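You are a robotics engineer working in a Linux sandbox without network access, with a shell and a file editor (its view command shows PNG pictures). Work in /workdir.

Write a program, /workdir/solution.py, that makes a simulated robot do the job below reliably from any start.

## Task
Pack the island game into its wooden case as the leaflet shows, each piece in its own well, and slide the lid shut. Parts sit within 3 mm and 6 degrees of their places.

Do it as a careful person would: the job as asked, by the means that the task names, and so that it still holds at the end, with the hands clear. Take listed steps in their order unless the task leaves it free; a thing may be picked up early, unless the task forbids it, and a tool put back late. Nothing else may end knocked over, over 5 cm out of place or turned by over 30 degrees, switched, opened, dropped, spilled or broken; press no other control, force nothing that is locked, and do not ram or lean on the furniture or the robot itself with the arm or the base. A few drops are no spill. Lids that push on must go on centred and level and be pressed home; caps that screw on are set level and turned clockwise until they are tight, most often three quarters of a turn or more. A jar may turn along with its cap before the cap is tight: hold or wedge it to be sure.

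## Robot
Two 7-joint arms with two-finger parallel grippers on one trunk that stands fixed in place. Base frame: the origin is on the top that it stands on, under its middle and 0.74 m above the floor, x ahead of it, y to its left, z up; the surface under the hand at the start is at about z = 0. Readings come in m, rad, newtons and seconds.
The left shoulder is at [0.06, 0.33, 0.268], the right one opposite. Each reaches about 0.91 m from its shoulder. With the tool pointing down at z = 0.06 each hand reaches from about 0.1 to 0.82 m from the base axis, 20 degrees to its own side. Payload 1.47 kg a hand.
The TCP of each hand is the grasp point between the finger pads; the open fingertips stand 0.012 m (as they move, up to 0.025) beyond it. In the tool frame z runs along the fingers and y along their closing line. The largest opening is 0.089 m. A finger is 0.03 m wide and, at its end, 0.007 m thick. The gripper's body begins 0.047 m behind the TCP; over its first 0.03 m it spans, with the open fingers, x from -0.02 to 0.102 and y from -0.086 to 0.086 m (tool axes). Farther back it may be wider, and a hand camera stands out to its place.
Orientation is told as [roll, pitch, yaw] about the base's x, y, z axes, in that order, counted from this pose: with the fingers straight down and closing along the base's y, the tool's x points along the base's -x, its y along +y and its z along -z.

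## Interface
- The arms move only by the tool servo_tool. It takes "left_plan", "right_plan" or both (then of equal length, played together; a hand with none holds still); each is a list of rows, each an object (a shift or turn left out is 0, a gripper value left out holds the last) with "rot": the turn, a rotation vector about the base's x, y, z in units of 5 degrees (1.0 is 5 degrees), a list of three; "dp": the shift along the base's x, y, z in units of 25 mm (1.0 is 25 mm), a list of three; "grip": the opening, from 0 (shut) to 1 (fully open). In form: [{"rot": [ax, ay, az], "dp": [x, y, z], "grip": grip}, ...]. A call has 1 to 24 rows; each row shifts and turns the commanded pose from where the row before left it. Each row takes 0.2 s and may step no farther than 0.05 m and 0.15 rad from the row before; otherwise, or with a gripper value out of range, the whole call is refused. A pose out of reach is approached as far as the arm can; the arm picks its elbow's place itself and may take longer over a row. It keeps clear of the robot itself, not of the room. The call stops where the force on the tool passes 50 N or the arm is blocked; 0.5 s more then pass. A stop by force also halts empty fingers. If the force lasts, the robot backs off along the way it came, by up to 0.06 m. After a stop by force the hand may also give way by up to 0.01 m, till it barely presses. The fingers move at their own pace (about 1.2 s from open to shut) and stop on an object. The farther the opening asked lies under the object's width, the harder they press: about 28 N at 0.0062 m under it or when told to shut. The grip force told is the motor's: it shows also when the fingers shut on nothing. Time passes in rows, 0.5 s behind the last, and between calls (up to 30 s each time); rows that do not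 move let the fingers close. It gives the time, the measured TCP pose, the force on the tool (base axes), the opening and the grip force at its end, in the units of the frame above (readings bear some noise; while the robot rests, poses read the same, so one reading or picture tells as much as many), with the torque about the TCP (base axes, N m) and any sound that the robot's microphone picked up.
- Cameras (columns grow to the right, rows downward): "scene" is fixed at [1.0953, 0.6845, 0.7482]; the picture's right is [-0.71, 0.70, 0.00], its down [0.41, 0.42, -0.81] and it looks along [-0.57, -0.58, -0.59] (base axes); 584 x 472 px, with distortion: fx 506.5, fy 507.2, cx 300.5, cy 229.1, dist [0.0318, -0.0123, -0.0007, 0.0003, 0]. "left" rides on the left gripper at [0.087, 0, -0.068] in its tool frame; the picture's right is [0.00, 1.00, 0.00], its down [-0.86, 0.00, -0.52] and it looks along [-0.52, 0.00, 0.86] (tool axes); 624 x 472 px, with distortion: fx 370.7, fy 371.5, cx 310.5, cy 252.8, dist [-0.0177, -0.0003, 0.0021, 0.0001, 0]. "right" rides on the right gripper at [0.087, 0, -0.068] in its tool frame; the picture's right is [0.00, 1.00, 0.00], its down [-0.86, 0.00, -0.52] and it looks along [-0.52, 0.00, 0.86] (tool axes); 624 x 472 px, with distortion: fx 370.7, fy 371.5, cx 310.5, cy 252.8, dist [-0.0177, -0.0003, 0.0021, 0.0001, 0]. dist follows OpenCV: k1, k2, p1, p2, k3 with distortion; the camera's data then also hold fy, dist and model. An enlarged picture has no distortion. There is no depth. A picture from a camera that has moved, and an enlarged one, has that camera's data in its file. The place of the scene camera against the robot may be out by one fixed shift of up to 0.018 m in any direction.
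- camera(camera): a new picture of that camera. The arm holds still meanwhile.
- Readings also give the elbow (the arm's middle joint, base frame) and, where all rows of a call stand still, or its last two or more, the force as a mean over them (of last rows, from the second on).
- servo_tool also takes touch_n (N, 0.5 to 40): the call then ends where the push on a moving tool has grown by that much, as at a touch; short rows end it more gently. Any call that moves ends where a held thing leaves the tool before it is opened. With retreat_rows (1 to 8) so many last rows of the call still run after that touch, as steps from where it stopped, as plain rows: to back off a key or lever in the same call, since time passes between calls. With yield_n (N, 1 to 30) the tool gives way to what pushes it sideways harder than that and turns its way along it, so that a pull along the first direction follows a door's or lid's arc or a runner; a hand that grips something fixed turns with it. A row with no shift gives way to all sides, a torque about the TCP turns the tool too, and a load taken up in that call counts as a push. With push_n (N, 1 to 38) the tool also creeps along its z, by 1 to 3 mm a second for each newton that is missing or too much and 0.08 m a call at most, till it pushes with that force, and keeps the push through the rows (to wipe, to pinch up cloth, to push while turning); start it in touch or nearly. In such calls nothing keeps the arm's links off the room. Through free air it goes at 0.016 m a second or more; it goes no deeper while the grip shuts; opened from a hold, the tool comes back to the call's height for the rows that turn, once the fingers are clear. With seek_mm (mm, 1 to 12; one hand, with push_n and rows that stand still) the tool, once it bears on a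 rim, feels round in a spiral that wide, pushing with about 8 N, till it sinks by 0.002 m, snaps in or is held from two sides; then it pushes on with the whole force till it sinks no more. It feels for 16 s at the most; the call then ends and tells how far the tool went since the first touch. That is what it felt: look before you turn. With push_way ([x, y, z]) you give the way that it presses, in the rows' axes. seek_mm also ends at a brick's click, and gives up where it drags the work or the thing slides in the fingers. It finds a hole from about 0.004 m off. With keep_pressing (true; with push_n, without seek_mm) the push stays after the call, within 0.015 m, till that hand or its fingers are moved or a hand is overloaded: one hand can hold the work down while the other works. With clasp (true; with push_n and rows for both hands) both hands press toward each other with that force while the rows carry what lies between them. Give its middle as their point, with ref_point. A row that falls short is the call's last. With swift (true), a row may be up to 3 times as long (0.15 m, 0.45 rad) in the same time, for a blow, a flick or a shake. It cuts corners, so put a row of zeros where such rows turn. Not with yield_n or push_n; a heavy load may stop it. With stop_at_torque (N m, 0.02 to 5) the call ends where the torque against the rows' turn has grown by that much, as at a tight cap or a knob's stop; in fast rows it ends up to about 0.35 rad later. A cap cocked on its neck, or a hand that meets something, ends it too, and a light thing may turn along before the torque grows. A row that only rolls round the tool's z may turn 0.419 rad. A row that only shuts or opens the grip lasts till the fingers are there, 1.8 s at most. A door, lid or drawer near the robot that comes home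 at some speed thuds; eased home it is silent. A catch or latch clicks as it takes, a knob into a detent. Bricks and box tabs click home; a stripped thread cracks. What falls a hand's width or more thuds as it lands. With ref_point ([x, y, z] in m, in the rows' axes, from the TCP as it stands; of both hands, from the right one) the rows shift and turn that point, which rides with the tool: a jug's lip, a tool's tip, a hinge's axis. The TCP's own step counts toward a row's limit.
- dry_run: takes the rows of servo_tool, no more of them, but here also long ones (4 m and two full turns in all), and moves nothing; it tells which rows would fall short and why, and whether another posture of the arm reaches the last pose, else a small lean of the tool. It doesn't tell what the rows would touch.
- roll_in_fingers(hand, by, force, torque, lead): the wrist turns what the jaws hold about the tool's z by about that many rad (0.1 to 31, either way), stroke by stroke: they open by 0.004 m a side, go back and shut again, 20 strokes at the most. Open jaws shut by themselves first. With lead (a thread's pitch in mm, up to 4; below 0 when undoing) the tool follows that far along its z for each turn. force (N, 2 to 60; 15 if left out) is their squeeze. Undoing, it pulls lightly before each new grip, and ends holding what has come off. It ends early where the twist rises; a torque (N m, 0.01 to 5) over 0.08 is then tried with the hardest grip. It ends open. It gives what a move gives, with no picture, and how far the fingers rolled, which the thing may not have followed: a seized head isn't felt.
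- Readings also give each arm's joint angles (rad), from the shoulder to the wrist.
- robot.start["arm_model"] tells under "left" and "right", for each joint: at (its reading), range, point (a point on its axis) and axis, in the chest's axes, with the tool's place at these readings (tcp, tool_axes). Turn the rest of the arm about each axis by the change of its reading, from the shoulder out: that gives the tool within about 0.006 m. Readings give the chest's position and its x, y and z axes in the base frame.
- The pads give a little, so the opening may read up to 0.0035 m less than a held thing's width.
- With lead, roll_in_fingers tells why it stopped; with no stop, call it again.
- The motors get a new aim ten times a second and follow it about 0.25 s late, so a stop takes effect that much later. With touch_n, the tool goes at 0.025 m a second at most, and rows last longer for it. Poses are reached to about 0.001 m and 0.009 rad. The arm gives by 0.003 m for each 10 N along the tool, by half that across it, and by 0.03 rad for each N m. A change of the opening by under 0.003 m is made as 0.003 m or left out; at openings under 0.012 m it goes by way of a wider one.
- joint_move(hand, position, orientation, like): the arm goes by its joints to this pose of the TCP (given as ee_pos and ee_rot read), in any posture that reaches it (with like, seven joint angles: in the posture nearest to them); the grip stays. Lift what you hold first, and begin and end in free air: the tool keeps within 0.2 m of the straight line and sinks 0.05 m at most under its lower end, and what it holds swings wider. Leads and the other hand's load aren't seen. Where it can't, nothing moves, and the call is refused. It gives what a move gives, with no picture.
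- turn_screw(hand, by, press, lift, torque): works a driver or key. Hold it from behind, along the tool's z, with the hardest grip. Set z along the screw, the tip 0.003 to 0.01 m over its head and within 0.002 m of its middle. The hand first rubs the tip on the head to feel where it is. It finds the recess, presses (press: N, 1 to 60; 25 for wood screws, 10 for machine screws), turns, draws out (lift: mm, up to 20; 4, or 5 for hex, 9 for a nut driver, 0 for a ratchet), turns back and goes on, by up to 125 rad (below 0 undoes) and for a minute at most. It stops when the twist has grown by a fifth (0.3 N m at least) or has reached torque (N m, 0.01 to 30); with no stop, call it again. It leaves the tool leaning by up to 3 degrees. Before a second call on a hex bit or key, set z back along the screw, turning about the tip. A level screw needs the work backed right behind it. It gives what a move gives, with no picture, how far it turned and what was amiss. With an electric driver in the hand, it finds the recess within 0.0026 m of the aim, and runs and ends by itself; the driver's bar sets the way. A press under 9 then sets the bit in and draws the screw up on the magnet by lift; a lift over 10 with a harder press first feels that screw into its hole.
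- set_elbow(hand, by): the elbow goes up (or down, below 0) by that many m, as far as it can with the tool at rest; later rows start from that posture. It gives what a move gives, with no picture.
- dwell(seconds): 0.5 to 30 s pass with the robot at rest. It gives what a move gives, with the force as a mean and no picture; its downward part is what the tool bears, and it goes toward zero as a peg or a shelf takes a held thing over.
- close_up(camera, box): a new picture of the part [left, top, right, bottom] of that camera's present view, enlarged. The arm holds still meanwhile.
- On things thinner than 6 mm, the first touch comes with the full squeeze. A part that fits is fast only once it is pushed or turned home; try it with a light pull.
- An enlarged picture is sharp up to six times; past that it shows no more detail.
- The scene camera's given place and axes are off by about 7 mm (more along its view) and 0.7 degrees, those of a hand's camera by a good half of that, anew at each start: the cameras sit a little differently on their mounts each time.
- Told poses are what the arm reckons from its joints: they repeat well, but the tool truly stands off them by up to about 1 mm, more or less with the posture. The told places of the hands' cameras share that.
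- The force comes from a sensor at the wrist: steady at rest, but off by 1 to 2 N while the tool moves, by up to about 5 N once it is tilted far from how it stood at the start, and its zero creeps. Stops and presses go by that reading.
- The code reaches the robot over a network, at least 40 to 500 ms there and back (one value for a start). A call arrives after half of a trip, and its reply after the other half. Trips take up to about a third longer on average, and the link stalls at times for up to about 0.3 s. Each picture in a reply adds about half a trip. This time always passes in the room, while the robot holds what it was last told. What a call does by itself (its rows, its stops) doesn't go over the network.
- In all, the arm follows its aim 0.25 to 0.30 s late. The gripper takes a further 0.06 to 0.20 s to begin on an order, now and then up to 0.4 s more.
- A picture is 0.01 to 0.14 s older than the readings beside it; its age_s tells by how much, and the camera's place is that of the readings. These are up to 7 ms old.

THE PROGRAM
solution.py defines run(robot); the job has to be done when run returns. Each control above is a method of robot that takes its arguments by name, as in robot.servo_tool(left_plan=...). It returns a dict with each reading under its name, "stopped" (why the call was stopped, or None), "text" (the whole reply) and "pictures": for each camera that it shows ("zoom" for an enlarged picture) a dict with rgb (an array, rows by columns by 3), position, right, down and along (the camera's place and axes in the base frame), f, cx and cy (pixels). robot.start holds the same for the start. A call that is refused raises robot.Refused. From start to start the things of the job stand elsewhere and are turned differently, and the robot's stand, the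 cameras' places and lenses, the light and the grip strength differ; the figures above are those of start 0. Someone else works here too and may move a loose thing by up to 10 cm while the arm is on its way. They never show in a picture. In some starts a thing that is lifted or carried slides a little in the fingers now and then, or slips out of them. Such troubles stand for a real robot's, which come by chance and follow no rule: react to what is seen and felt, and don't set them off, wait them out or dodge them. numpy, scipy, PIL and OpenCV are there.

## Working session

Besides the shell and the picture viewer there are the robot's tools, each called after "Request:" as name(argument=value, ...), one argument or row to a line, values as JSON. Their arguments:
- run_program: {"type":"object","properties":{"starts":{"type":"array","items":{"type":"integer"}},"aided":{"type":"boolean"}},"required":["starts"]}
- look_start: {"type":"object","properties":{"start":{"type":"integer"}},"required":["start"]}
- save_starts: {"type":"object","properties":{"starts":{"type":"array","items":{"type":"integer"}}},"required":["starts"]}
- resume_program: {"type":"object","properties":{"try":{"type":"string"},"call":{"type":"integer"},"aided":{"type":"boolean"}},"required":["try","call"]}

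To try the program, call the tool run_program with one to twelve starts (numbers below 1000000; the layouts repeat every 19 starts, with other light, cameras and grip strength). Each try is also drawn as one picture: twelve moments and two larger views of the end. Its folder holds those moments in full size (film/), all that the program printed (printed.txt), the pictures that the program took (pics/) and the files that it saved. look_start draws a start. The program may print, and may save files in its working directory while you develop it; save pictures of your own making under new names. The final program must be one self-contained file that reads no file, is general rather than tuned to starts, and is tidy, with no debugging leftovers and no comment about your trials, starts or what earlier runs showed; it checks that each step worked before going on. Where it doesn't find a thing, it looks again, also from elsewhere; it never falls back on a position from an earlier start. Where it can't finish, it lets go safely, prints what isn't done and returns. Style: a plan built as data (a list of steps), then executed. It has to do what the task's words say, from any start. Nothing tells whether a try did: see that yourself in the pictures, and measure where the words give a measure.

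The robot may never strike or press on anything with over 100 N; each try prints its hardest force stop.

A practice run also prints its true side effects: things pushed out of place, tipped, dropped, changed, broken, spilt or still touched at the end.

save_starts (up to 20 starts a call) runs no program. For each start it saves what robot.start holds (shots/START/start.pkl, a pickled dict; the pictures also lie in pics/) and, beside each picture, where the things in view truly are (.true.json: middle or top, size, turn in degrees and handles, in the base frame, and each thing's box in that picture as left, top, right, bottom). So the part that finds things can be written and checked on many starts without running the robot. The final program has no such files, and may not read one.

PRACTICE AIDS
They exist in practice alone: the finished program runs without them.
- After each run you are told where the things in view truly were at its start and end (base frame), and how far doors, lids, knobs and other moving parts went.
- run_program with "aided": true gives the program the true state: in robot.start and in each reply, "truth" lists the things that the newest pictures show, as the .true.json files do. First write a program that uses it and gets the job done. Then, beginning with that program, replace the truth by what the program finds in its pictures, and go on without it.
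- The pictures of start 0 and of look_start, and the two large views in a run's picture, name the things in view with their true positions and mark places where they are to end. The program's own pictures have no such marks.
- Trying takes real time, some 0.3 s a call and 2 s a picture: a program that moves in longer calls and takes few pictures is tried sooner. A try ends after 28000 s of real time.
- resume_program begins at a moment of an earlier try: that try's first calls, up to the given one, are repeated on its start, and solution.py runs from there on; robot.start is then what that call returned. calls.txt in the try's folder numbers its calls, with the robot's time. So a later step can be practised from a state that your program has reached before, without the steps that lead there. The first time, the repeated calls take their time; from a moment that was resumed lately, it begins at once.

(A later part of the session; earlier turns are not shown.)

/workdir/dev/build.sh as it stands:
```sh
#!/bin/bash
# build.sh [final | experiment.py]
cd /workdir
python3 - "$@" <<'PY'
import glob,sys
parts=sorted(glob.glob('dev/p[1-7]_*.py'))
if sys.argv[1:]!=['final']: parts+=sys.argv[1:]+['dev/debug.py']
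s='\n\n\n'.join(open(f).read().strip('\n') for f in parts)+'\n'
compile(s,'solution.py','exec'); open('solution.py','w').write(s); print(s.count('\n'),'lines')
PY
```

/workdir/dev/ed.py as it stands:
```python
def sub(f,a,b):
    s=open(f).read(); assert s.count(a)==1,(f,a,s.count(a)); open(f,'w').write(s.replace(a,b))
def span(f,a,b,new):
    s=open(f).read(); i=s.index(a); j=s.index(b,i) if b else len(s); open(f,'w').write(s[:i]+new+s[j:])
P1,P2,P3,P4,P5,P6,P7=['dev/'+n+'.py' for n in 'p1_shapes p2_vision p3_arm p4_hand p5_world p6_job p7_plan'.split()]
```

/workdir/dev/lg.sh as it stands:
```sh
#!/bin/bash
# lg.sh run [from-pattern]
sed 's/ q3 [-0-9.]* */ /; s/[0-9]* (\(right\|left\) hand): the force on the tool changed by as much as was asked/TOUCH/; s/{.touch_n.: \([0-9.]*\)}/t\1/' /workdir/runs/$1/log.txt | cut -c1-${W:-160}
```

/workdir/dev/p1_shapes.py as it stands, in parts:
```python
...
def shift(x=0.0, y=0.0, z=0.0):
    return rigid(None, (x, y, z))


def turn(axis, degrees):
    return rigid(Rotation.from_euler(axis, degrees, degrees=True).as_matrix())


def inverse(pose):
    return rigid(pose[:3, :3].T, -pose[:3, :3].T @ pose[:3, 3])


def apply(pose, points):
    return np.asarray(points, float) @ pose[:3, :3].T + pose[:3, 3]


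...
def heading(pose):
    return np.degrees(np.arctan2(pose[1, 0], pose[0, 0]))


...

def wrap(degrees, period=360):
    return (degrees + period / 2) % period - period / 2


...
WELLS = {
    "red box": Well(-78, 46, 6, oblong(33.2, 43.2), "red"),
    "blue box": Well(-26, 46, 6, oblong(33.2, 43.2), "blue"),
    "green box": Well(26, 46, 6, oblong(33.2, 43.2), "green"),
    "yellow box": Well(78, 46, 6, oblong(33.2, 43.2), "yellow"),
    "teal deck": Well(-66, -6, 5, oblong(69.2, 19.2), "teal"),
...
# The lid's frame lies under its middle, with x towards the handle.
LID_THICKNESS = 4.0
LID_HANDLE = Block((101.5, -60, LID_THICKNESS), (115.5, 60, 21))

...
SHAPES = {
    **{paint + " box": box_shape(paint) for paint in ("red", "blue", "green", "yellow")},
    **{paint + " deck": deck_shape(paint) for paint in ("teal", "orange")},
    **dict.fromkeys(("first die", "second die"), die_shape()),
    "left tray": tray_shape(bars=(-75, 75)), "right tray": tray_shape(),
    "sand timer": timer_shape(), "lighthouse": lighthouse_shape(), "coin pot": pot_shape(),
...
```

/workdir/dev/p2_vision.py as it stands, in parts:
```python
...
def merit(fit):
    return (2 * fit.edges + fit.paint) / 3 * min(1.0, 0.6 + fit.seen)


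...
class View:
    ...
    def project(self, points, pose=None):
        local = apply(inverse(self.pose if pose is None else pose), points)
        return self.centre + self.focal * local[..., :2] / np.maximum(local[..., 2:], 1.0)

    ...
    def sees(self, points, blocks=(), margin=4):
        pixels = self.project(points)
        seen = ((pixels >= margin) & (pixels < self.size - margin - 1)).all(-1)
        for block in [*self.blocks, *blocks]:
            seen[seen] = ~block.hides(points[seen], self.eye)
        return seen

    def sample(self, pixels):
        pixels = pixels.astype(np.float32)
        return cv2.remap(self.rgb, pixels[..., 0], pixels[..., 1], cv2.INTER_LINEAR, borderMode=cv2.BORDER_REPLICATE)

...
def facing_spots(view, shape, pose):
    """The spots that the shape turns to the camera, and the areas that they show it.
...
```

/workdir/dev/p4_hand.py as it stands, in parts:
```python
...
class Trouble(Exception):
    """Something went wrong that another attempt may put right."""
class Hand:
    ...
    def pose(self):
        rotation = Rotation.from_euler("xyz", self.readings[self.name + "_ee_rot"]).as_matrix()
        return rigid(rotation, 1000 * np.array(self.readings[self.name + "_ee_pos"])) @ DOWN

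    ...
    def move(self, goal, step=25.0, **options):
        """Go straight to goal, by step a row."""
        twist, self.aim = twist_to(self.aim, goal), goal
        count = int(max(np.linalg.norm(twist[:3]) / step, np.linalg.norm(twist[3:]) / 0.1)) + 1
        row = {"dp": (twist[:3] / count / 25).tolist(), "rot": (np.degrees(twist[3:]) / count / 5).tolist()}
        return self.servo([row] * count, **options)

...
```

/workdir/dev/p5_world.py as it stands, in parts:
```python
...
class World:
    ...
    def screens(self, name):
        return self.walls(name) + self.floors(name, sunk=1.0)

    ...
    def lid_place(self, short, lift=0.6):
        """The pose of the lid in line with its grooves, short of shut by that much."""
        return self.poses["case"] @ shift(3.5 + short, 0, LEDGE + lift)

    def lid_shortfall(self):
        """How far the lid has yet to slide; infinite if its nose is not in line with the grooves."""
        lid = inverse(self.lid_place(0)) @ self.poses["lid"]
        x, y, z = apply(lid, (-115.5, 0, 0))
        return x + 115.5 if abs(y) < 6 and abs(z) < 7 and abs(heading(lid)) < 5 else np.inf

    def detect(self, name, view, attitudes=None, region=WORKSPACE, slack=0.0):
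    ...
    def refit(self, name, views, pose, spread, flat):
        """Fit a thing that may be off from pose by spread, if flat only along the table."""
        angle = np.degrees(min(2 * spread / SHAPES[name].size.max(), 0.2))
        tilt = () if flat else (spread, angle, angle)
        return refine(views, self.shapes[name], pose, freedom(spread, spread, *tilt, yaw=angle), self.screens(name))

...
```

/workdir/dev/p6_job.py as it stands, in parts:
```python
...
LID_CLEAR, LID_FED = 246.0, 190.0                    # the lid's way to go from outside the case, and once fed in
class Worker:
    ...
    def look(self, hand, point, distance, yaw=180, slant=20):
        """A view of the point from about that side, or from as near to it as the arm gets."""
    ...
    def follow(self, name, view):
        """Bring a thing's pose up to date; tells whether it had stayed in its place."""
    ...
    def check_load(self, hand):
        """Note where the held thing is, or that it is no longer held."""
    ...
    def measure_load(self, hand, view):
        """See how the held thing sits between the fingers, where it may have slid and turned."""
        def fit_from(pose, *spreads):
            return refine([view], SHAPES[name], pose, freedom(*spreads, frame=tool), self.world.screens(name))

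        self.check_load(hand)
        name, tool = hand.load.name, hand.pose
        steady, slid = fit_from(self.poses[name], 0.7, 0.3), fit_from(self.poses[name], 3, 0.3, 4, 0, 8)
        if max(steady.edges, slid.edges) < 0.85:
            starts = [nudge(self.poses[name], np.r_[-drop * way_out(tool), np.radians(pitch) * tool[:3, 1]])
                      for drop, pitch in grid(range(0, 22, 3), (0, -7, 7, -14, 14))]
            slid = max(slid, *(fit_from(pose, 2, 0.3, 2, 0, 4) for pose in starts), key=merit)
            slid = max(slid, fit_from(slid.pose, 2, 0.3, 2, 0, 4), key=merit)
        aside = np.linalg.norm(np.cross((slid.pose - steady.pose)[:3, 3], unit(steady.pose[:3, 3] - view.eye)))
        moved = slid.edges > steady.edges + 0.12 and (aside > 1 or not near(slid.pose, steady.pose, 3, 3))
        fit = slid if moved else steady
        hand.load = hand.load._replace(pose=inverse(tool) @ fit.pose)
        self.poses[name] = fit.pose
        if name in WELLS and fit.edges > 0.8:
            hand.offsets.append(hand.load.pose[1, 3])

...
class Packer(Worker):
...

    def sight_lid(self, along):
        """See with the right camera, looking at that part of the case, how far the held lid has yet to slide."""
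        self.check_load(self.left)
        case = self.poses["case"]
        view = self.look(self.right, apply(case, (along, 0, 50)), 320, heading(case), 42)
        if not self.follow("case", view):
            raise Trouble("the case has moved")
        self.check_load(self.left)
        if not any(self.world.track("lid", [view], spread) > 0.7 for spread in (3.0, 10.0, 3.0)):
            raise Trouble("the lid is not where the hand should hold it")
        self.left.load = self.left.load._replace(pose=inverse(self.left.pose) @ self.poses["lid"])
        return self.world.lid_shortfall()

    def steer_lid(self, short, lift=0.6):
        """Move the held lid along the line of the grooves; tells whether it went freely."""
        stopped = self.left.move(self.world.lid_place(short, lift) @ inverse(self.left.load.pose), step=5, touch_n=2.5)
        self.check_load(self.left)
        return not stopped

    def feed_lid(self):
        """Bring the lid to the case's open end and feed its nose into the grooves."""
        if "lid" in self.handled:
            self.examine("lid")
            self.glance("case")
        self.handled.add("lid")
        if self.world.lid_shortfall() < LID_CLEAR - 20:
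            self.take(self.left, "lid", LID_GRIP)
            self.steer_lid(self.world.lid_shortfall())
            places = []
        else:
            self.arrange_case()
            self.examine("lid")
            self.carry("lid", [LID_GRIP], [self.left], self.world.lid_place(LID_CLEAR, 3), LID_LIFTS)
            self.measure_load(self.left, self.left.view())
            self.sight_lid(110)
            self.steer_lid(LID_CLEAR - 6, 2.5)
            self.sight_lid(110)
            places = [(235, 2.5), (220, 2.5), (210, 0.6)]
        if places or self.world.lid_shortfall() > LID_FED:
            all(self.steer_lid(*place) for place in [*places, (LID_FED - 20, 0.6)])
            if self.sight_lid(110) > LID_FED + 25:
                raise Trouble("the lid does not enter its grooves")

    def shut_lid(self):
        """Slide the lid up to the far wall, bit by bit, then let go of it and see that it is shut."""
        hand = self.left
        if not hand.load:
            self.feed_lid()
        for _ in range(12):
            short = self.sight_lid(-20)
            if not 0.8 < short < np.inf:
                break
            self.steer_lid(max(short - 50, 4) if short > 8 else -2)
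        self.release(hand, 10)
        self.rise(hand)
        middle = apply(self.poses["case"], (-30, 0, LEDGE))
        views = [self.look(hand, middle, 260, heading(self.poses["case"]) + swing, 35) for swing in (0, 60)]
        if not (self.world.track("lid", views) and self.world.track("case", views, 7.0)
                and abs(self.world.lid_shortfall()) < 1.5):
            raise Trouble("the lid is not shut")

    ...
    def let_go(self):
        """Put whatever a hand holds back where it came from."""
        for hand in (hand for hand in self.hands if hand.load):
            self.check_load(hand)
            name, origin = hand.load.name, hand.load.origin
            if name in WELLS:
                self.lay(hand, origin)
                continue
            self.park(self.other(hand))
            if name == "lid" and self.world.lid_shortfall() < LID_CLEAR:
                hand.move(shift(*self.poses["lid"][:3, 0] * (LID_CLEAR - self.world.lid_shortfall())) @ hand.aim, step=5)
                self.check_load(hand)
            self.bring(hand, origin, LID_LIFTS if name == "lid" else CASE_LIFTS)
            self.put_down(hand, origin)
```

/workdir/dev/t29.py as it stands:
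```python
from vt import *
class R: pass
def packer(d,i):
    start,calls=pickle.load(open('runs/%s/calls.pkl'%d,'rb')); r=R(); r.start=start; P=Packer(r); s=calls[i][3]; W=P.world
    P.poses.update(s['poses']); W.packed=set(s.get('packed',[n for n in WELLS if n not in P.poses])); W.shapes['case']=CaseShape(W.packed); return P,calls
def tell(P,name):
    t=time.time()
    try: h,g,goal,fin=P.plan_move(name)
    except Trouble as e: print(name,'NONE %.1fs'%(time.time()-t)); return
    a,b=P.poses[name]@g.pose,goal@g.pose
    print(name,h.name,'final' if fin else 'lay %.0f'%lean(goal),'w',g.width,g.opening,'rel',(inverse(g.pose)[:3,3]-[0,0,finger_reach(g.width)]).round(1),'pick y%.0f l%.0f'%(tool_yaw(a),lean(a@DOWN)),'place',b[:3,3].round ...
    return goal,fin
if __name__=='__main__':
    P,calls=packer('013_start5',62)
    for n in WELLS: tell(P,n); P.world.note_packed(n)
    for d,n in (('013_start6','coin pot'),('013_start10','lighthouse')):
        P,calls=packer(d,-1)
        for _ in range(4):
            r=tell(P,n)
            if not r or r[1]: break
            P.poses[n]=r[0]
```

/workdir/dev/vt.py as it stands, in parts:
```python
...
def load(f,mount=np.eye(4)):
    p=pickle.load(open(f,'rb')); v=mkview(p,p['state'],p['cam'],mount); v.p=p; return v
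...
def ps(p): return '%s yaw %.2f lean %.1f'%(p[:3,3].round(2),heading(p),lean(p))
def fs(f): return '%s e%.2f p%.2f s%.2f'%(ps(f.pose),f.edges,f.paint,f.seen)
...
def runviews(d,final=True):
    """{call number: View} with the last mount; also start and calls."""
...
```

```bash
cd /workdir && python3 - <<'E'
exec(open('dev/ed.py').read())
sub(P1,'''def wrap(degrees''','''def footprint(pose):
    return shift(*pose[:2, 3]) @ turn("z", heading(pose))


def wrap(degrees''')
sub(P1,'''LID_THICKNESS = 4.0
''','''LID_THICKNESS, LID_NOSE = 4.0, shift(-115.5)
''')
sub(P5,'''        lid = inverse(self.lid_place(0)) @ self.poses["lid"]
        x, y, z = apply(lid, (-115.5, 0, 0))
        return x + 115.5 if abs(y) < 6 and abs(z) < 7 and abs(heading(lid)) < 5 else np.inf
''','''        nose = inverse(self.lid_place(0) @ LID_NOSE) @ self.poses["lid"] @ LID_NOSE
        x, y, z = nose[:3, 3]
        return x if abs(y) < 6 and abs(z) < 7 and abs(heading(nose)) < 5 else np.inf
''')
span(P6,"    def sight_lid(self, along):","    def steer_lid",'''    def sight_lid(self, along):
        """See with the right camera, at that part of the case, how it stands to the held lid; returns the way to go."""
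        case = self.poses["case"]
        view = self.look(self.right, apply(case, (along, 0, 50)), 320, heading(case), 42)
        self.measure_load(self.left, self.left.view())
        if not self.follow("case", view):
            raise Trouble("the case has moved")
        held = self.poses["lid"]
        fits = (self.world.refit("lid", [view], held, spread, False) for spread in (3.0, 10.0, 1.5))
        seen = next((fit.pose for fit in fits if merit(fit) > 0.7), None)
        if seen is None:
            raise Trouble("the lid is not where the hand should hold it")
        self.poses["case"] = footprint(held @ LID_NOSE) @ inverse(footprint(seen @ LID_NOSE)) @ self.poses["case"]
        return self.world.lid_shortfall()

''')
sub(P6,'''    def feed_lid(self):''','''    def slide_lid(self, distance, force):
        """Push the held lid along its grooves, with no more than that force."""
        self.left.move(shift(*-distance * self.poses["case"][:3, 0]) @ self.left.aim, step=5, touch_n=force)
        self.check_load(self.left)

    def feed_lid(self):''')
sub(P6,'''            self.steer_lid(max(short - 50, 4) if short > 8 else -2)
''','''            self.slide_lid(*((min(short - 5, 45), 4.5) if short > 9 else (short + 2, 2.5)))
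''')
sub(P6,'''                hand.move(shift(*self.poses["lid"][:3, 0] * (LID_CLEAR - self.world.lid_shortfall())) @ hand.aim, step=5)
                self.check_load(hand)
''','''                self.slide_lid(self.world.lid_shortfall() - LID_CLEAR, 8)
''')
sub(P6,"        fit = slid if moved else steady\n","        fit = slid if moved or name not in WELLS else steady\n")
E
dev/build.sh dev/faults.py
```

```text
2054 lines
```

Request:
run_program(
  starts=[16,18],
  aided=true,
)

```text
start 16: the program ran to its end; ended at 490 s after 162 calls; force stops 0; side effects: none; picture: runs/015_start16/film.png
truly, at the start (base frame, m): game case middle [0.515, -0.005, 0.032], turned 94.0 degrees; player box middle [0.434, -0.28, 0.023], turned 89.0 degrees; player box middle [0.431, -0.41, 0.023], turned 89.0 degrees; player box middle [0.435, -0.215, 0.023], turned 89.0 degrees; player box middle [0.432, -0.345, 0.023], turned 89.0 degrees; card deck middle [0.519, -0.257, 0.027], turned 89.0 degrees; card deck middle [0.517, -0.372, 0.027], turned 89.0 degrees; sand timer middle [0.602, -0.381, 0.017], turned 179.0 degrees; game die middle [0.604, -0.284, 0.015], turned 89.0 degrees; game die middle [0.617, 0.324, 0.015], turned 94.0 degrees; coin pot middle [0.622, 0.244, 0.022], turned 94.0 degrees; lighthouse pawn middle [0.605, -0.219, 0.026], turned 89.0 degrees; sliding lid middle [0.475, 0.314, 0.028], turned 94.0 degrees; island game tray middle [0.517, 0.317, 0.009], turned 94.0 degrees; island game leaflet middle [0.209, -0.034, 0.133], turned 92.0 degrees; island game tray middle [0.518, -0.312, 0.008], turned 89.0 degrees
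truly, at the end (base frame, m): game case middle [0.514, -0.004, 0.032], turned 93.0 degrees; player box middle [0.429, -0.279, 0.023], turned -88.0 degrees; player box middle [0.431, -0.41, 0.023], turned 89.0 degrees; player box middle [0.435, -0.215, 0.023], turned 89.0 degrees; player box middle [0.432, -0.345, 0.023], turned 89.0 degrees; card deck middle [0.519, -0.257, 0.027], turned 89.0 degrees; card deck middle [0.517, -0.372, 0.027], turned 89.0 degrees; sand timer middle [0.602, -0.381, 0.017], turned 179.0 degrees; game die middle [0.604, -0.284, 0.015], turned 89.0 degrees; game die middle [0.617, 0.324, 0.015], turned 94.0 degrees; coin pot middle [0.622, 0.244, 0.022], turned 94.0 degrees; lighthouse pawn middle [0.605, -0.219, 0.026], turned 89.0 degrees; sliding lid middle [0.475, 0.314, 0.028], turned 94.0 degrees; island game tray middle [0.517, 0.317, 0.009], turned 94.0 degrees; island game tray middle [0.518, -0.312, 0.008], turned 89.0 degrees; green shorts middle [0.286, -0.612, 0.036], its own corners (two of the hem, then the upper outer ends) [[0.246, -0.66, 0.005], [0.356, -0.64, 0.005], [0.373, -0.663, 0.03], [0.243, -0.703, 0.009]], the middle of its top edge [0.371, -0.62, 0.049], 19% lying open
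Trying to put the red box into its well: the red box slipped out of the fingers.
Trying to put the red box into its well: the right hand did not get where it should.
Trying to put the red box into its well: something is in the way to the red box.
Trying to put the red box into its well: the right hand did not get where it should.
Trying to put the red box into its well: the right hand has no clear way.
Trying to put the red box into its well: the right hand has no clear way.
Trying to put the red box into its well: the right hand has no clear way.
Trying to put the red box into its well: the right hand has no clear way.
Trying to put back what is held: the right hand has no clear way.
Trying to put back what is held: the right hand has no clear way.
Trying to put back what is held: the right hand has no clear way.
Trying to put back what is held: the right hand has no clear way.
Trying to put back what is held: the right hand has no clear way.
Trying to put back what is held: the right hand has no clear way.
Trying to put back what is held: the right hand has no clear way.
Trying to put back what is held: the right hand has no clear way.
Not done: put the red box into its well; put the blue box into its well; put the green box into its well; put the yellow box into its well; put the teal deck into its well; put the orange deck into it cpu 242

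start 18: the program ran to its end; ended at 1300 s after 548 calls; force stops 0; side effects: none; picture: runs/015_start18/film.png
truly, at the start (base frame, m): game case middle [0.537, 0.086, 0.032], turned -35.0 degrees; player box middle [0.43, -0.185, 0.023], turned 90.0 degrees; player box middle [0.43, -0.315, 0.023], turned 90.0 degrees; player box middle [0.43, -0.12, 0.023], turned 90.0 degrees; player box middle [0.43, -0.25, 0.023], turned 90.0 degrees; card deck middle [0.515, -0.16, 0.027], turned 90.0 degrees; card deck middle [0.515, -0.275, 0.027], turned 90.0 degrees; sand timer middle [0.6, -0.283, 0.017], turned -180.0 degrees; game die middle [0.6, -0.185, 0.015], turned 90.0 degrees; game die middle [0.633, 0.432, 0.015], turned 89.0 degrees; coin pot middle [0.631, 0.352, 0.022], turned 89.0 degrees; lighthouse pawn middle [0.6, -0.12, 0.026], turned 90.0 degrees; sliding lid middle [0.475, 0.529, 0.028], turned -12.0 degrees; island game leaflet middle [0.207, -0.027, 0.133], turned 98.0 degrees; island game tray middle [0.515, -0.215, 0.008], turned 90.0 degrees; island game tray middle [0.533, 0.435, 0.009], turned 89.0 degrees
truly, at the end (base frame, m): game case middle [0.48, 0.062, 0.032], turned 90.0 degrees; player box middle [0.434, -0.016, 0.025], turned 90.0 degrees; player box middle [0.433, 0.036, 0.025], turned 90.0 degrees; player box middle [0.433, 0.088, 0.025], turned 90.0 degrees; player box middle [0.433, 0.14, 0.025], turned 90.0 degrees; card deck middle [0.486, -0.004, 0.028], turned 90.0 degrees; card deck middle [0.547, -0.21, 0.014], turned 85.0 degrees; sand timer middle [0.6, -0.282, 0.017], turned -180.0 degrees; game die middle [0.6, -0.185, 0.015], turned 90.0 degrees; game die middle [0.633, 0.432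, 0.015], turned 89.0 degrees; coin pot middle [0.631, 0.352, 0.022], turned 89.0 degrees; lighthouse pawn middle [0.6, -0.12, 0.026], turned 90.0 degrees; sliding lid middle [0.475, 0.529, 0.028], turned -12.0 degrees; island game tray middle [0.533, 0.435, 0.009], turned 89.0 degrees; green shorts middle [0.286, -0.512, 0.036], its own corners (two of the hem, then the upper outer ends) [[0.246, -0.56, 0.005], [0.356, -0.541, 0.005], [0.373, -0.563, 0.03], [0.243, -0.603, 0.009]], the middle of its top edge [0.371, -0.52, 0.049], 19% lying open; clothes basket middle [0.295, -0.51, 0.043], turned 90.0 degrees
Trying to put the green box into its well: the green box slipped out of the fingers.
Trying to put the green box into its well: the right hand did not get where it should.
Trying to put the green box into its well: the right hand did not get where it should.
Trying to put the teal deck into its well: the teal deck slipped out of the fingers.
Trying to put the orange deck into its well: the orange deck slipped out of the fingers.
Trying to put the orange deck into its well: the right hand has no clear way.
Trying to put the orange deck into its well: the right hand has no clear way.
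Trying to put the orange deck into its well: the right hand has no clear way.
Trying to put the orange deck into its well: the right hand has no clear way.
Trying to put the orange deck into its well: the right hand has no clear way.
Trying to put the orange deck into its well: the right hand has no clear way.
Trying to put the orange deck into its well: the right hand has no clear way.
Not done: put the orange deck into its well; put the sand timer into its well; put the lighthouse into its well; put the coin pot into its well; put the first die into its well; put the second die int cpu 428
```

```bash
cd /workdir && cat > dev/lq.sh <<'E'
#!/bin/bash
# lq.sh RUN from-pattern : quiet log
n=$(grep -n "$2" /workdir/runs/$1/log.txt | head -1 | cut -d: -f1)
/workdir/dev/lg.sh $1 | tail -n +${n:-1} | grep -v "refit \|detect \|follow\|refine \|find_tray\|< inspect\|> locate\|> spot\|< spot\|> measure_load" | sed 's/ T [-0-9.]* [-0-9.]* [-0-9.]* / /; s/^ *//'
E
chmod +x dev/lq.sh; dev/lq.sh 015_start16 FAULT | head -110
```

```text
FAULT red box 3 5
#45 t121 r s (474.6 -85.2 117.6 y-176.4 l0.1) F 0.0 -0.1 0.1 g35.9/0 
#46 t122 r s (474.6 -85.5 117.5 y-176.5 l0.1) F -0.2 0.3 0.0 g24.7/0 
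Trying to put the red box into its well: the red box slipped out of the fingers.
> let_go 
> pack red box
> arrange_case 
> glance case
#47 t124 r j (538.8 -5.1 179.5 y-180.0 l10.9) F -0.5 0.0 -0.2 g24.7/0 
#48 t126 r s (538.5 -4.8 179.8 y-179.9 l11.1) F -0.3 0.0 0.0 g88.9/0 
< glance True
> examine red box
> find red box
#50 t129 r j (486.1 -84.5 240.1 y-179.8 l19.3) F -0.1 -0.3 -0.1 g88.9/0 
> inspect red box (476.8 -75.0 38.0 y83.1 l0.0)
#52 t136 r j (476.6 -88.3 133.7 y90.0 l0.7) F 0.0 0.1 0.1 g88.9/0 
#54 t141 r j (476.1 -61.8 133.4 y-90.0 l1.0) F 0.2 -0.2 0.1 g88.9/0 
#56 t144 r j (489.4 -75.3 133.1 y-180.0 l0.7) F 0.1 0.0 -0.3 g88.9/0 
tumble => (475.8 -81.5 35.7 y52.0 l117.5) e0.90 p0.97 s0.94 m0.92
< locate True
> take_stock red box
> survey left [coin pot second die lid]
#58 t175 r j (480.7 -448.6 260.0 y-179.8 l0.0) F 0.0 0.1 -0.3 g88.9/0 
#59 t177 l j (534.0 316.1 328.7 y-179.8 l21.0) F 0.0 -0.6 -0.5 g88.9/0 
> survey right [blue box green box yellow box teal deck]
#61 t182 l j (480.8 449.4 261.0 y-179.9 l0.2) F 0.0 0.3 0.5 g88.9/0 
#62 t184 r j (536.7 -311.9 328.3 y179.9 l21.1) F -0.1 -0.4 -0.2 g88.9/0 
> plan_move red box
choose_grip => None
choose_grip => None
choose_grip => [[(-23.5 0.0 13.6 y-180.0 l60.0) 42.00 45.50] (429.0 -280.6 23.0 y-90.0 l0.0)]
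< plan_move [right [(-23.5 0.0 13.6 y-180.0 l60.0) 42.00 45.50] (429.0 -280.6 23.0 y-90.0 l0.0) False]
> take right red box [(-23.5 0.0 13.6 y-180.0 l60.0) 42.00 45.50]
#64 t212 r j (491.7 -83.9 116.8 y83.3 l19.8) F -0.1 0.5 0.1 g88.9/0 
#65 t214 r s (491.6 -84.0 116.9 y83.4 l19.8) F 0.1 0.4 0.0 g45.2/0 
#67 t216 r s (490.9 -83.4 111.3 y82.9 l19.8) F 0.1 -0.1 -0.3 g45.2/0 
#68 t218 r s (491.4 -83.6 79.5 y82.9 l19.8) F 0.2 0.4 -0.2 g45.2/0 t5 
#69 t220 r s (484.2 -83.1 61.0 y82.9 l19.8) F -0.1 -0.1 0.0 g45.2/0 t4 
#71 t221 r s (484.4 -83.2 61.1 y82.9 l19.8) F 0.0 -0.3 0.2 g41.6/14 
> lay right (429.0 -280.6 23.0 y-90.0 l0.0)
> hover right (429.0 -280.6 23.0 y-90.0 l0.0)
#72 t223 r s (484.5 -84.1 129.0 y82.8 l19.8) F -0.4 -0.2 -0.2 g41.6/14 
#73 t224 r s (484.1 -83.5 162.9 y82.9 l19.8) F 0.3 0.1 -0.4 g41.6/13 
#74 t226 r j (429.2 -257.4 140.7 y89.9 l59.9) F 0.0 -0.1 0.0 g41.6/14 
#75 t228 r s (429.4 -257.0 107.1 y89.9 l59.9) F 0.0 0.1 -0.2 g41.6/13 
< hover V76
#77 t231 r s (429.5 -257.5 99.8 y90.0 l59.8) F 0.2 0.0 0.0 g41.6/13 
> put_down right (429.0 -280.6 23.0 y-90.0 l0.0)
#78 t234 r s (428.9 -257.4 53.3 y89.9 l59.9) F -0.4 -0.5 0.2 g41.6/13 t4 TOUCH
> release right 10
#79 t235 r s (428.8 -257.0 54.3 y90.0 l59.8) F 0.0 -0.3 0.3 g52.0/0 
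#80 t237 r s (429.5 -256.6 101.6 y89.9 l59.8) F 0.1 0.1 0.2 g52.0/0 
> examine red box
> inspect red box (429.0 -280.6 23.0 y-90.0 l0.0)
#81 t238 r s (429.4 -256.7 126.7 y89.9 l59.8) F -0.2 0.2 -0.2 g52.0/0 
#82 t240 r j (428.7 -294.3 143.3 y89.9 l0.8) F -0.1 -0.3 0.2 g52.0/0 
#83 t241 r s (428.7 -294.1 117.5 y89.8 l0.7) F 0.0 0.0 0.1 g52.0/0 
#84 t243 r s (428.5 -293.9 117.4 y89.9 l0.7) F 0.1 -0.1 0.0 g88.9/0 
#86 t248 r j (428.7 -267.9 117.7 y-90.1 l0.7) F -0.2 0.0 -0.1 g88.9/0 
#88 t251 r j (441.8 -281.4 117.9 y179.8 l0.8) F -0.1 0.2 -0.2 g88.9/0 
< locate True
> plan_move red box
choose_grip => None
choose_grip => None
choose_grip => None
choose_grip => None
choose_grip => [[(0.0 10.3 -17.8 y90.0 l30.0) 32.00 48.00] (429.0 -280.6 26.0 y-90.0 l90.0)]
< plan_move [right [(0.0 10.3 -17.8 y90.0 l30.0) 32.00 48.00] (429.0 -280.6 26.0 y-90.0 l90.0) False]
> take right red box [(0.0 10.3 -17.8 y90.0 l30.0) 32.00 48.00]
#90 t285 r j (418.3 -279.9 106.2 y0.3 l30.0) F -0.3 -0.1 0.1 g88.9/0 
#91 t286 r s (418.7 -280.0 106.2 y0.0 l30.0) F -0.1 0.0 0.1 g47.6/0 
#93 t288 r s (418.8 -280.1 107.1 y0.1 l30.0) F -0.1 0.0 0.0 g47.6/0 
#94 t290 r s (418.7 -279.5 60.9 y0.2 l30.0) F 0.0 -0.1 0.0 g47.6/0 t5 
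#95 t292 r s (418.7 -279.2 40.3 y0.2 l29.9) F 0.0 -0.1 0.1 g47.6/0 t4 
#97 t294 r s (418.5 -279.4 40.3 y0.2 l29.9) F -0.1 -0.2 0.4 g31.7/14 
> lay right (429.0 -280.6 26.0 y-90.0 l90.0)
> hover right (429.0 -280.6 26.0 y-90.0 l90.0)
#98 t296 r s (418.6 -280.1 111.2 y0.1 l30.0) F 0.0 0.2 0.5 g31.7/15 
#99 t297 r s (418.4 -280.0 135.3 y0.2 l29.9) F 0.4 -0.2 -0.4 g31.7/14 
REFUSED joint_move it found no way there; nothing moved
Trying to put the red box into its well: the right hand did not get where it should.
> let_go 
> lay right (429.3 -279.0 23.0 y91.3 l0.0)
> hover right (429.3 -279.0 23.0 y91.3 l0.0)
#101 t299 r j (418.4 -279.9 110.8 y1.4 l30.0) F 0.1 0.0 -0.2 g31.7/14 
< hover V102
#103 t300 r s (418.6 -280.1 104.9 y1.4 l30.0) F -0.2 -0.3 -0.1 g31.7/14 
> put_down right (429.3 -279.0 23.0 y91.3 l0.0)
#104 t303 r s (419.3 -279.5 45.0 y1.3 l30.0) F 0.1 -0.3 0.0 g31.7/14 t4 
#105 t305 r s (419.1 -279.4 40.4 y1.4 l30.0) F -0.2 -0.2 0.2 g31.7/14 t3 TOUCH
> release right 10
#106 t307 r s (419.2 -279.4 40.3 y1.4 l30.0) F -0.4 0.0 0.0 g42.1/0 
#107 t309 r s (418.7 -280.0 104.7 y1.4 l30.0) F -0.4 0.1 0.1 g42.1/0 
> pack red box
> arrange_case 
> glance case
#108 t313 r j (538.2 -4.6 179.2 y180.0 l11.1) F 0.0 0.1 0.1 g42.1/0 
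#109 t314 r s (538.4 -5.0 179.3 y180.0 l11.1) F -0.1 0.1 0.1 g88.4/0 
< glance True
> examine red box
> inspect red box (429.3 -279.0 23.0 y91.3 l0.0)
#111 t317 r j (429.3 -293.4 118.1 y89.9 l0.9) F 0.0 0.0 -0.2 g88.9/0 
#113 t322 r j (429.1 -266.0 118.3 y-90.1 l0.6) F -0.1 -0.1 0.2 g88.9/0 
#115 t325 r j (442.6 -279.3 117.7 y179.9 l0.9) F -0.1 0.1 0.3 g88.9/0 
< locate True
> take_stock red box
> survey left [coin pot second die lid]
#117 t338 r j (480.2 -448.6 259.9 y-179.8 l0.2) F -0.3 0.4 0.3 g88.9/0 
#118 t340 l j (533.7 317.4 328.4 y-179.9 l21.2) F 0.3 -0.5 -0.4 g88.9/0 
> survey right [blue box green box yellow box teal deck]
```

```bash
cd /workdir && cat dev/show.py; python3 dev/show.py runs/015_start16 0.7 52 54 56 85 87 89; dev/lq.sh 015_start16 "#118 " | head -120 | grep -v " j \| l j"
```

```text
from vt import *
d=sys.argv[1]; V,start,calls=runviews(d); ims=[]
sc=float(sys.argv[2])
for a in sys.argv[3:]:
    n=int(a); im=V[n].raw[:,:,::-1].copy(); cv2.putText(im,a,(5,20),0,.7,(0,255,0),2); ims.append(cv2.resize(im,None,fx=sc,fy=sc))
c=2 if len(ims)<=4 else 3
while len(ims)%c: ims.append(ims[0]*0)
cv2.imwrite('dev/m.png',np.vstack([np.hstack(ims[i:i+c]) for i in range(0,len(ims),c)]))
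> survey right [blue box green box yellow box teal deck]
> plan_move red box
choose_grip => None
choose_grip => None
choose_grip => None
choose_grip => None
choose_grip => [[(-0.0 -17.8 -10.3 y90.0 l60.0) 32.00 48.00] (459.5 -280.1 26.0 y90.0 l90.0)]
< plan_move [right [(-0.0 -17.8 -10.3 y90.0 l60.0) 32.00 48.00] (459.5 -280.1 26.0 y90.0 l90.0) False]
> take right red box [(-0.0 -17.8 -10.3 y90.0 l60.0) 32.00 48.00]
#124 t383 r s (447.6 -278.3 107.9 y1.2 l60.0) F 0.1 0.6 0.0 g48.4/0 
#126 t385 r s (446.2 -278.8 106.0 y1.2 l60.0) F 0.2 0.5 0.3 g48.4/0 
#127 t388 r s (446.4 -278.9 53.0 y1.2 l60.1) F 0.2 0.6 0.0 g48.4/0 t5 
#128 t389 r s (446.8 -278.4 37.7 y1.2 l59.9) F 0.3 0.5 0.9 g48.4/0 t4 TOUCH
Trying to put the red box into its well: something is in the way to the red box.
> let_go 
> pack red box
> arrange_case 
> glance case
#129 t391 r s (446.2 -278.5 101.7 y1.1 l60.0) F 0.2 0.7 0.1 g48.4/0 
#130 t392 r s (446.3 -278.7 129.8 y1.1 l60.0) F 0.1 0.4 -0.1 g48.4/0 
#132 t397 r s (538.3 -4.2 180.1 y179.9 l11.3) F -0.1 0.2 -0.1 g48.4/0 
#133 t398 r s (538.2 -4.2 179.8 y179.9 l11.3) F 0.0 0.2 0.0 g88.4/0 
< glance True
> examine red box
> inspect red box (428.7 -279.2 23.0 y91.3 l0.0)
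< locate True
> take_stock red box
> survey left [coin pot second die lid]
> survey right [blue box green box yellow box teal deck]
> plan_move red box
choose_grip => None
choose_grip => None
choose_grip => None
choose_grip => None
choose_grip => [[(0.0 12.7 -13.0 y90.0 l30.0) 32.00 48.00] (459.5 -280.1 26.0 y30.0 l90.0)]
< plan_move [right [(0.0 12.7 -13.0 y90.0 l30.0) 32.00 48.00] (459.5 -280.1 26.0 y30.0 l90.0) False]
> take right red box [(0.0 12.7 -13.0 y90.0 l30.0) 32.00 48.00]
#148 t465 r s (417.0 -279.0 106.7 y1.0 l30.2) F 0.1 0.0 0.2 g48.4/0 
#150 t467 r s (417.1 -278.9 107.7 y1.5 l30.2) F -0.1 0.2 -0.1 g48.4/0 
#151 t470 r s (416.7 -279.3 56.4 y1.6 l30.2) F 0.0 0.1 0.0 g48.4/0 t5 
#152 t471 r s (417.7 -279.0 36.1 y1.5 l30.2) F -0.2 -0.1 0.0 g48.4/0 t4 
#154 t473 r s (417.5 -279.1 36.0 y1.5 l30.2) F -0.1 0.1 0.5 g31.7/15 
> lay right (459.5 -280.1 26.0 y30.0 l90.0)
> hover right (459.5 -280.1 26.0 y30.0 l90.0)
#155 t475 r s (417.5 -279.3 107.2 y1.6 l30.2) F -0.1 0.1 -0.3 g31.7/14 
#156 t476 r s (416.6 -278.6 134.5 y1.5 l30.2) F -0.4 0.1 -0.1 g31.7/14 
REFUSED joint_move it found no way there; nothing moved
Trying to put the red box into its well: the right hand did not get where it should.
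> let_go 
> lay right (429.9 -278.2 23.0 y94.3 l0.0)
> hover right (429.9 -278.2 23.0 y94.3 l0.0)
Trying to put the red box into its well: the right hand has no clear way.
> let_go 
> lay right (429.9 -278.2 23.0 y94.3 l0.0)
> hover right (429.9 -278.2 23.0 y94.3 l0.0)
Trying to put the red box into its well: the right hand has no clear way.
> let_go 
> lay right (429.9 -278.2 23.0 y94.3 l0.0)
> hover right (429.9 -278.2 23.0 y94.3 l0.0)
Trying to put the red box into its well: the right hand has no clear way.
> let_go 
> lay right (429.9 -278.2 23.0 y94.3 l0.0)
> hover right (429.9 -278.2 23.0 y94.3 l0.0)
Trying to put the red box into its well: the right hand has no clear way.
> lay right (429.9 -278.2 23.0 y94.3 l0.0)
> hover right (429.9 -278.2 23.0 y94.3 l0.0)
Trying to put back what is held: the right hand has no clear way.
> let_go 
> lay right (429.9 -278.2 23.0 y94.3 l0.0)
> hover right (429.9 -278.2 23.0 y94.3 l0.0)
Trying to put back what is held: the right hand has no clear way.
> let_go 
> lay right (429.9 -278.2 23.0 y94.3 l0.0)
> hover right (429.9 -278.2 23.0 y94.3 l0.0)
Trying to put back what is held: the right hand has no clear way.
> let_go 
> lay right (429.9 -278.2 23.0 y94.3 l0.0)
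> hover right (429.9 -278.2 23.0 y94.3 l0.0)
Trying to put back what is held: the right hand has no clear way.
> let_go 
> lay right (429.9 -278.2 23.0 y94.3 l0.0)
> hover right (429.9 -278.2 23.0 y94.3 l0.0)
Trying to put back what is held: the right hand has no clear way.
> let_go 
> lay right (429.9 -278.2 23.0 y94.3 l0.0)
> hover right (429.9 -278.2 23.0 y94.3 l0.0)
Trying to put back what is held: the right hand has no clear way.
> let_go 
> lay right (429.9 -278.2 23.0 y94.3 l0.0)
> hover right (429.9 -278.2 23.0 y94.3 l0.0)
Trying to put back what is held: the right hand has no clear way.
> let_go 
> lay right (429.9 -278.2 23.0 y94.3 l0.0)
> hover right (429.9 -278.2 23.0 y94.3 l0.0)
Trying to put back what is held: the right hand has no clear way.
#158 t483 r s (417.4 -279.4 41.2 y1.5 l30.2) F -0.1 0.4 -0.2 g31.7/14 t3 
#159 t484 r s (417.2 -279.1 35.8 y1.5 l30.2) F -0.1 -0.1 0.8 g31.7/15 t3 TOUCH
> release right 10
#160 t486 r s (417.2 -279.1 35.8 y1.5 l30.2) F -0.5 0.1 0.2 g42.1/0 
#161 t487 r s (417.1 -278.8 104.1 y1.5 l30.1) F -0.2 0.0 0.2 g42.1/0 
Not done: put the red box into its well; put the blue box into its well; put the green box into its well; put the yellow box into its well; put the teal deck inTraceback (most recent call last):
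  File "/workdir/dev/show.py", line 5, in <module>
    n=int(a); im=V[n].raw[:,:,::-1].copy(); cv2.putText(im,a,(5,20),0,.7,(0,255,0),2); ims.append(cv2.resize(im,None,fx=sc,fy=sc))
                 ~^^^
KeyError: 52
```

View /workdir/dev/m.png

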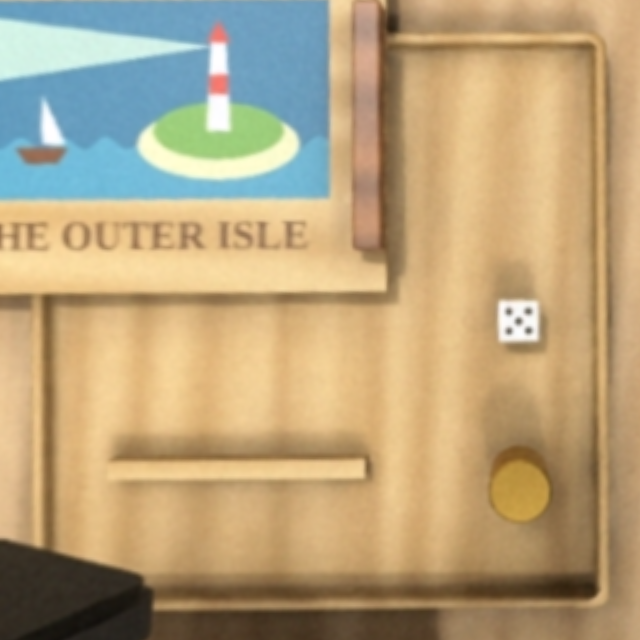

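```bash
cd /workdir && python3 dev/show.py runs/015_start16 0.7 53 55 57 85 87 89; grep -n "refit red box .*2.00 False" runs/015_start16/log.txt | head -3; python3 - <<'E'
import pickle,numpy as np
s,c=pickle.load(open('/workdir/runs/015_start16/calls.pkl','rb')); print(s['arm_model']['right']['range'])
for i in (52,84): print([t for t in c[i][2]['truth'] if 'box' in t['name']][:1])
for i in (98,99,100,155,156): print(c[i][0],c[i][1].get('like'),c[i][2] and c[i][2]['right_joint angles'])
E
```

```text
150:     refit red box [V53 V55 V57] (475.8 -81.5 35.7 y-128.0 l62.5) 2.00 False => (475.8 -81.5 35.7 y-128.1 l62.6) e0.73 p0.82 s0.95 m0.76
225:    refit red box [V85 V87 V89] (428.9 -279.4 22.5 y90.1 l0.5) 2.00 False => (428.9 -279.4 22.5 y-89.9 l179.5) e0.97 p0.94 s1.00 m0.96
292:    refit red box [V112 V114 V116] (429.7 -279.1 22.4 y91.4 l0.1) 2.00 False => (429.7 -279.1 22.4 y-88.6 l179.9) e0.97 p0.93 s1.00 m0.96
[[-3.05433, 3.05433], [-2.02458, 2.05949], [-3.05433, 3.05433], [-0.05236, 3.15905], [-3.05433, 3.05433], [-1.65806, 3.10669], [-3.05433, 3.05433]]
[{'name': 'player box', 'centre': [0.475, -0.082, 0.036], 'size': [0.032, 0.042, 0.036], 'yaw': -128.0, 'tilt': 117, 'foot_top_z': [0.008, 0.064]}]
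[{'name': 'player box', 'centre': [0.429, -0.279, 0.023], 'size': [0.032, 0.042, 0.036], 'yaw': -90.0, 'tilt': 180, 'foot_top_z': [0.005, 0.041]}]
servo_tool None [0.393, -0.452, -0.428, 2.925, -0.997, 0.188, -2.244]
joint_move [0.5024737210125036, 0.8789751603707419, -0.6, 1.4190566557156612, 0.3289992469943199, 2.03794222063957, 2.9363250213480843] None
joint_move [0.5017474951524583, -0.335516794251893, -0.6, 2.8743544241104786, -1.3763753141229225, 0.11709036436361028, -1.941682691746579] [0.476, -0.33, -0.578, 2.876, -1.367, 0.106, -1.953]
servo_tool None [0.553, -0.485, -0.607, 2.911, -1.159, 0.241, -2.155]
joint_move [0.6381270146254345, 0.15592094064649215, 0.0, 2.47361667731539, -1.2029903703539502, 1.173330547939248, 2.585381325360795] None
```

View /workdir/dev/m.png

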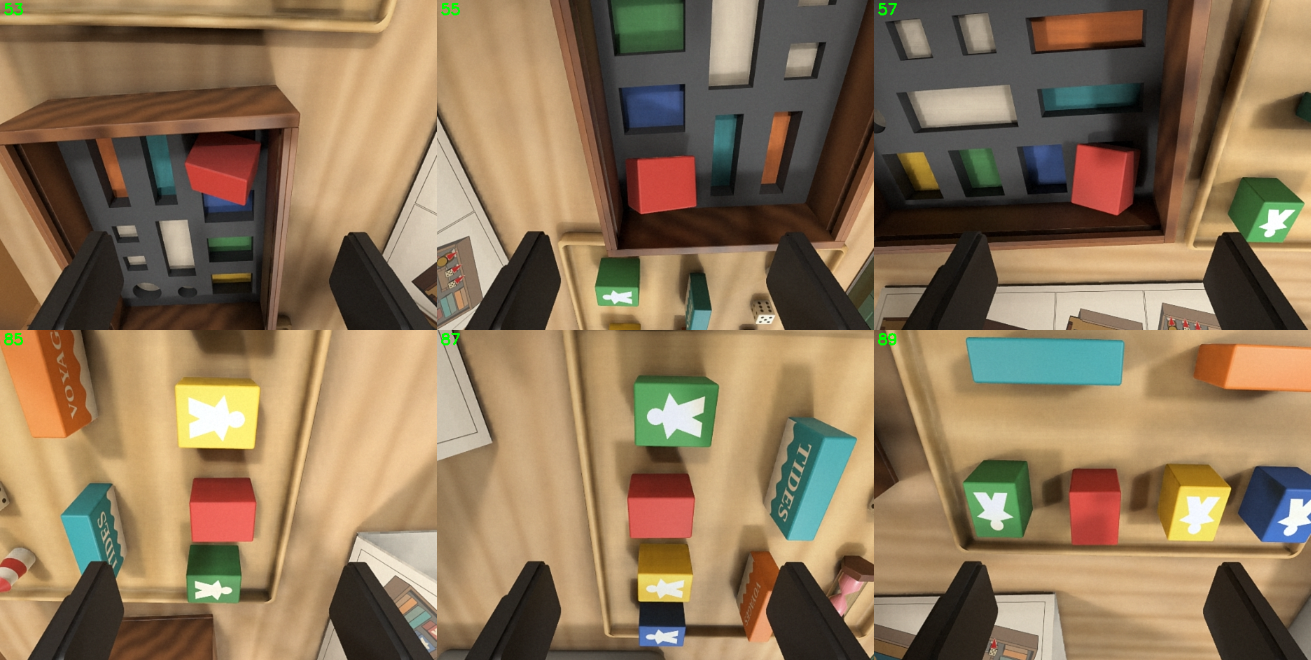

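```bash
cd /workdir && dev/lq.sh 015_start18 FAULT | grep "FAULT\|Trying\|< plan_move\|REFUSED\|tumble\|> lay\|TOUCH\|> find" | head -50 | cut -c1-150; cat > dev/t32.py <<'E'
from t29 import *
V,start,calls=runviews('runs/015_start16')
P,_=packer('015_start16',57); W=P.world
pose=shift(475.8,-81.5,35.7)@turn('z',52); n='red box'; sh=SHAPES[n]
pose=calls[58][3]['poses'][n]
for d in sh.doubles:
    c=pose@d; out=[]
    for v in (V[53],V[55],V[57]):
        spots, areas = facing_spots(v, sh, c); points = apply(c, spots["at"])
        pale = np.log(v.sample(v.project(points)[None])[0].min(-1).clip(0) + 6)
        seen, printed = v.sees(points, W.screens(n)), spots["paint"] == sh.print
        ground = (spots["normal"] @ spots["normal"].T > 0.95) & seen & ~printed
        contrast = (pale - ground @ pale / ground.sum(1).clip(1)) * 2
        out.append(((areas * (seen & printed & ground.any(1))) @ (contrast.clip(0, 1) - 0.3),printed.sum(),(seen&printed).sum()))
    print(ps(c),np.round(out,1).tolist(),fs(W.refit(n,[V[53],V[55],V[57]],c,2.,False)))
E
python3 dev/t32.py
```

```text
FAULT green box 1 8
Trying to put the green box into its well: the green box slipped out of the fingers.
> find green box
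< plan_move [right [(15.7 0.0 9.1 y-0.0 l60.0) 42.00 58.00] (456.0 -306.0 23.0 y-150.0 l0.0) False]
> lay right (456.0 -306.0 23.0 y-150.0 l0.0)
REFUSED joint_move it found no way there; nothing moved
Trying to put the green box into its well: the right hand did not get where it should.
> lay right (433.0 -111.1 21.0 y-146.8 l90.0)
#144 t327 r s (434.3 -118.7 37.2 y94.0 l30.1) F -0.1 0.1 0.3 g41.6/19 t3 TOUCH
< plan_move [right [(15.7 0.0 9.1 y-0.0 l60.0) 42.00 58.00] (466.0 -306.0 23.0 y-150.0 l0.0) False]
> lay right (466.0 -306.0 23.0 y-150.0 l0.0)
REFUSED joint_move it found no way there; nothing moved
Trying to put the green box into its well: the right hand did not get where it should.
> lay right (433.2 -111.6 21.0 y-62.7 l90.0)
#177 t411 r s (435.3 -119.0 37.2 y95.2 l30.2) F -0.5 0.5 0.2 g41.6/18 t3 TOUCH
< plan_move [right [(20.3 0.0 20.3 y-180.0 l45.0) 42.00 58.00] (456.0 -306.0 23.0 y-60.0 l0.0) False]
> lay right (456.0 -306.0 23.0 y-60.0 l0.0)
#210 t501 r s (466.6 -323.3 42.6 y120.2 l44.8) F -0.8 0.7 0.7 g41.6/19 t3 TOUCH
< plan_move [right [(-0.0 -0.0 22.1 y90.0 l0.0) 32.00 48.00] (434.3 87.9 24.8 y90.3 l0.0) True]
#235 t558 r s (433.4 88.2 47.4 y-179.9 l0.2) F -0.3 0.1 0.4 g31.5/19 t3 TOUCH
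< plan_move [right [(-0.0 -0.0 22.1 y90.0 l0.0) 32.00 48.00] (433.3 139.9 24.8 y90.3 l0.0) True]
#255 t594 r s (433.3 140.3 47.1 y-179.7 l0.1) F -0.4 0.7 0.5 g31.5/20 t3 TOUCH
< plan_move [right [(-0.0 0.0 19.5 y-0.0 l0.0) 18.00 34.00] (486.1 -3.7 27.8 y90.4 l0.0) True]
FAULT teal deck 1 5
Trying to put the teal deck into its well: the teal deck slipped out of the fingers.
> find teal deck
tumble => (505.8 -115.5 26.2 y-82.8 l0.2) e0.78 p0.80 s1.00 m0.79
< plan_move [right [(-0.0 0.0 19.5 y-0.0 l0.0) 18.00 34.00] (486.3 -3.3 27.8 y90.4 l0.0) True]
#303 t708 r s (486.9 -4.1 47.8 y90.1 l0.2) F -1.1 0.1 0.3 g17.9/21 t3 TOUCH
< plan_move [right [(-0.0 0.0 19.5 y-0.0 l0.0) 18.00 34.00] (526.6 -3.5 27.8 y90.4 l0.0) True]
FAULT orange deck 0 7
Trying to put the orange deck into its well: the orange deck slipped out of the fingers.
> find orange deck
tumble => (526.9 -20.4 19.6 y-88.9 l35.5) e0.45 p0.62 s0.84 m0.51
tumble => (544.2 -203.5 11.6 y84.3 l90.0) e0.46 p0.55 s1.00 m0.49
< plan_move [right [(-0.0 -14.3 8.2 y-90.0 l60.0) 68.00 84.00] (486.0 -206.0 27.0 y-60.0 l0.0) False]
> lay right (486.0 -206.0 27.0 y-60.0 l0.0)
Trying to put the orange deck into its well: the right hand has no clear way.
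> lay right (545.0 -214.5 14.0 y-94.6 l90.0)
#359 t856 r s (551.9 -214.3 29.7 y175.2 l30.1) F -0.5 0.7 0.2 g68.1/23 t3 TOUCH
tumble => (545.8 -195.5 15.1 y-94.9 l93.3) e0.42 p0.58 s1.00 m0.47
< plan_move [right [(-0.0 -14.3 8.2 y-90.0 l60.0) 68.00 84.00] (486.0 -206.0 27.0 y-60.0 l0.0) False]
> lay right (486.0 -206.0 27.0 y-60.0 l0.0)
Trying to put the orange deck into its well: the right hand has no clear way.
> lay right (545.2 -212.9 14.0 y-95.0 l90.0)
tumble => (547.5 -191.0 13.1 y85.1 l89.5) e0.41 p0.57 s1.00 m0.46
< plan_move [right [(0.0 14.3 8.2 y90.0 l60.0) 68.00 84.00] (486.0 -206.0 27.0 y120.0 l0.0) False]
> lay right (486.0 -206.0 27.0 y120.0 l0.0)
Trying to put the orange deck into its well: the right hand has no clear way.
> lay right (546.5 -211.7 14.0 y84.8 l90.0)
[475.81 -81.5   35.72] yaw -128.05 lean 62.5 [[206.6, 23.0, 23.0], [0.0, 0.0, 0.0], [29.1, 23.0, 23.0]] [475.82 -81.53  35.74] yaw -128.14 lean 62.6 e0.73 p0.82 s0.95
[475.81 -81.5   35.72] yaw 51.95 lean 62.5 [[91.9, 23.0, 23.0], [0.0, 0.0, 0.0], [7.2, 23.0, 23.0]] [475.82 -81.52  35.74] yaw 51.79 lean 62.6 e0.72 p0.83 s0.95
[475.81 -81.5   35.72] yaw -128.05 lean 117.5 [[0.0, 0.0, 0.0], [0.0, 0.0, 0.0], [0.0, 0.0, 0.0]] [475.81 -81.51  35.73] yaw -128.07 lean 117.5 e0.89 p0.97 s0.94
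[475.81 -81.5   35.72] yaw 51.95 lean 117.5 [[0.0, 0.0, 0.0], [0.0, 0.0, 0.0], [0.0, 0.0, 0.0]] [475.81 -81.5   35.72] yaw 51.93 lean 117.5 e0.90 p0.97 s0.94
```

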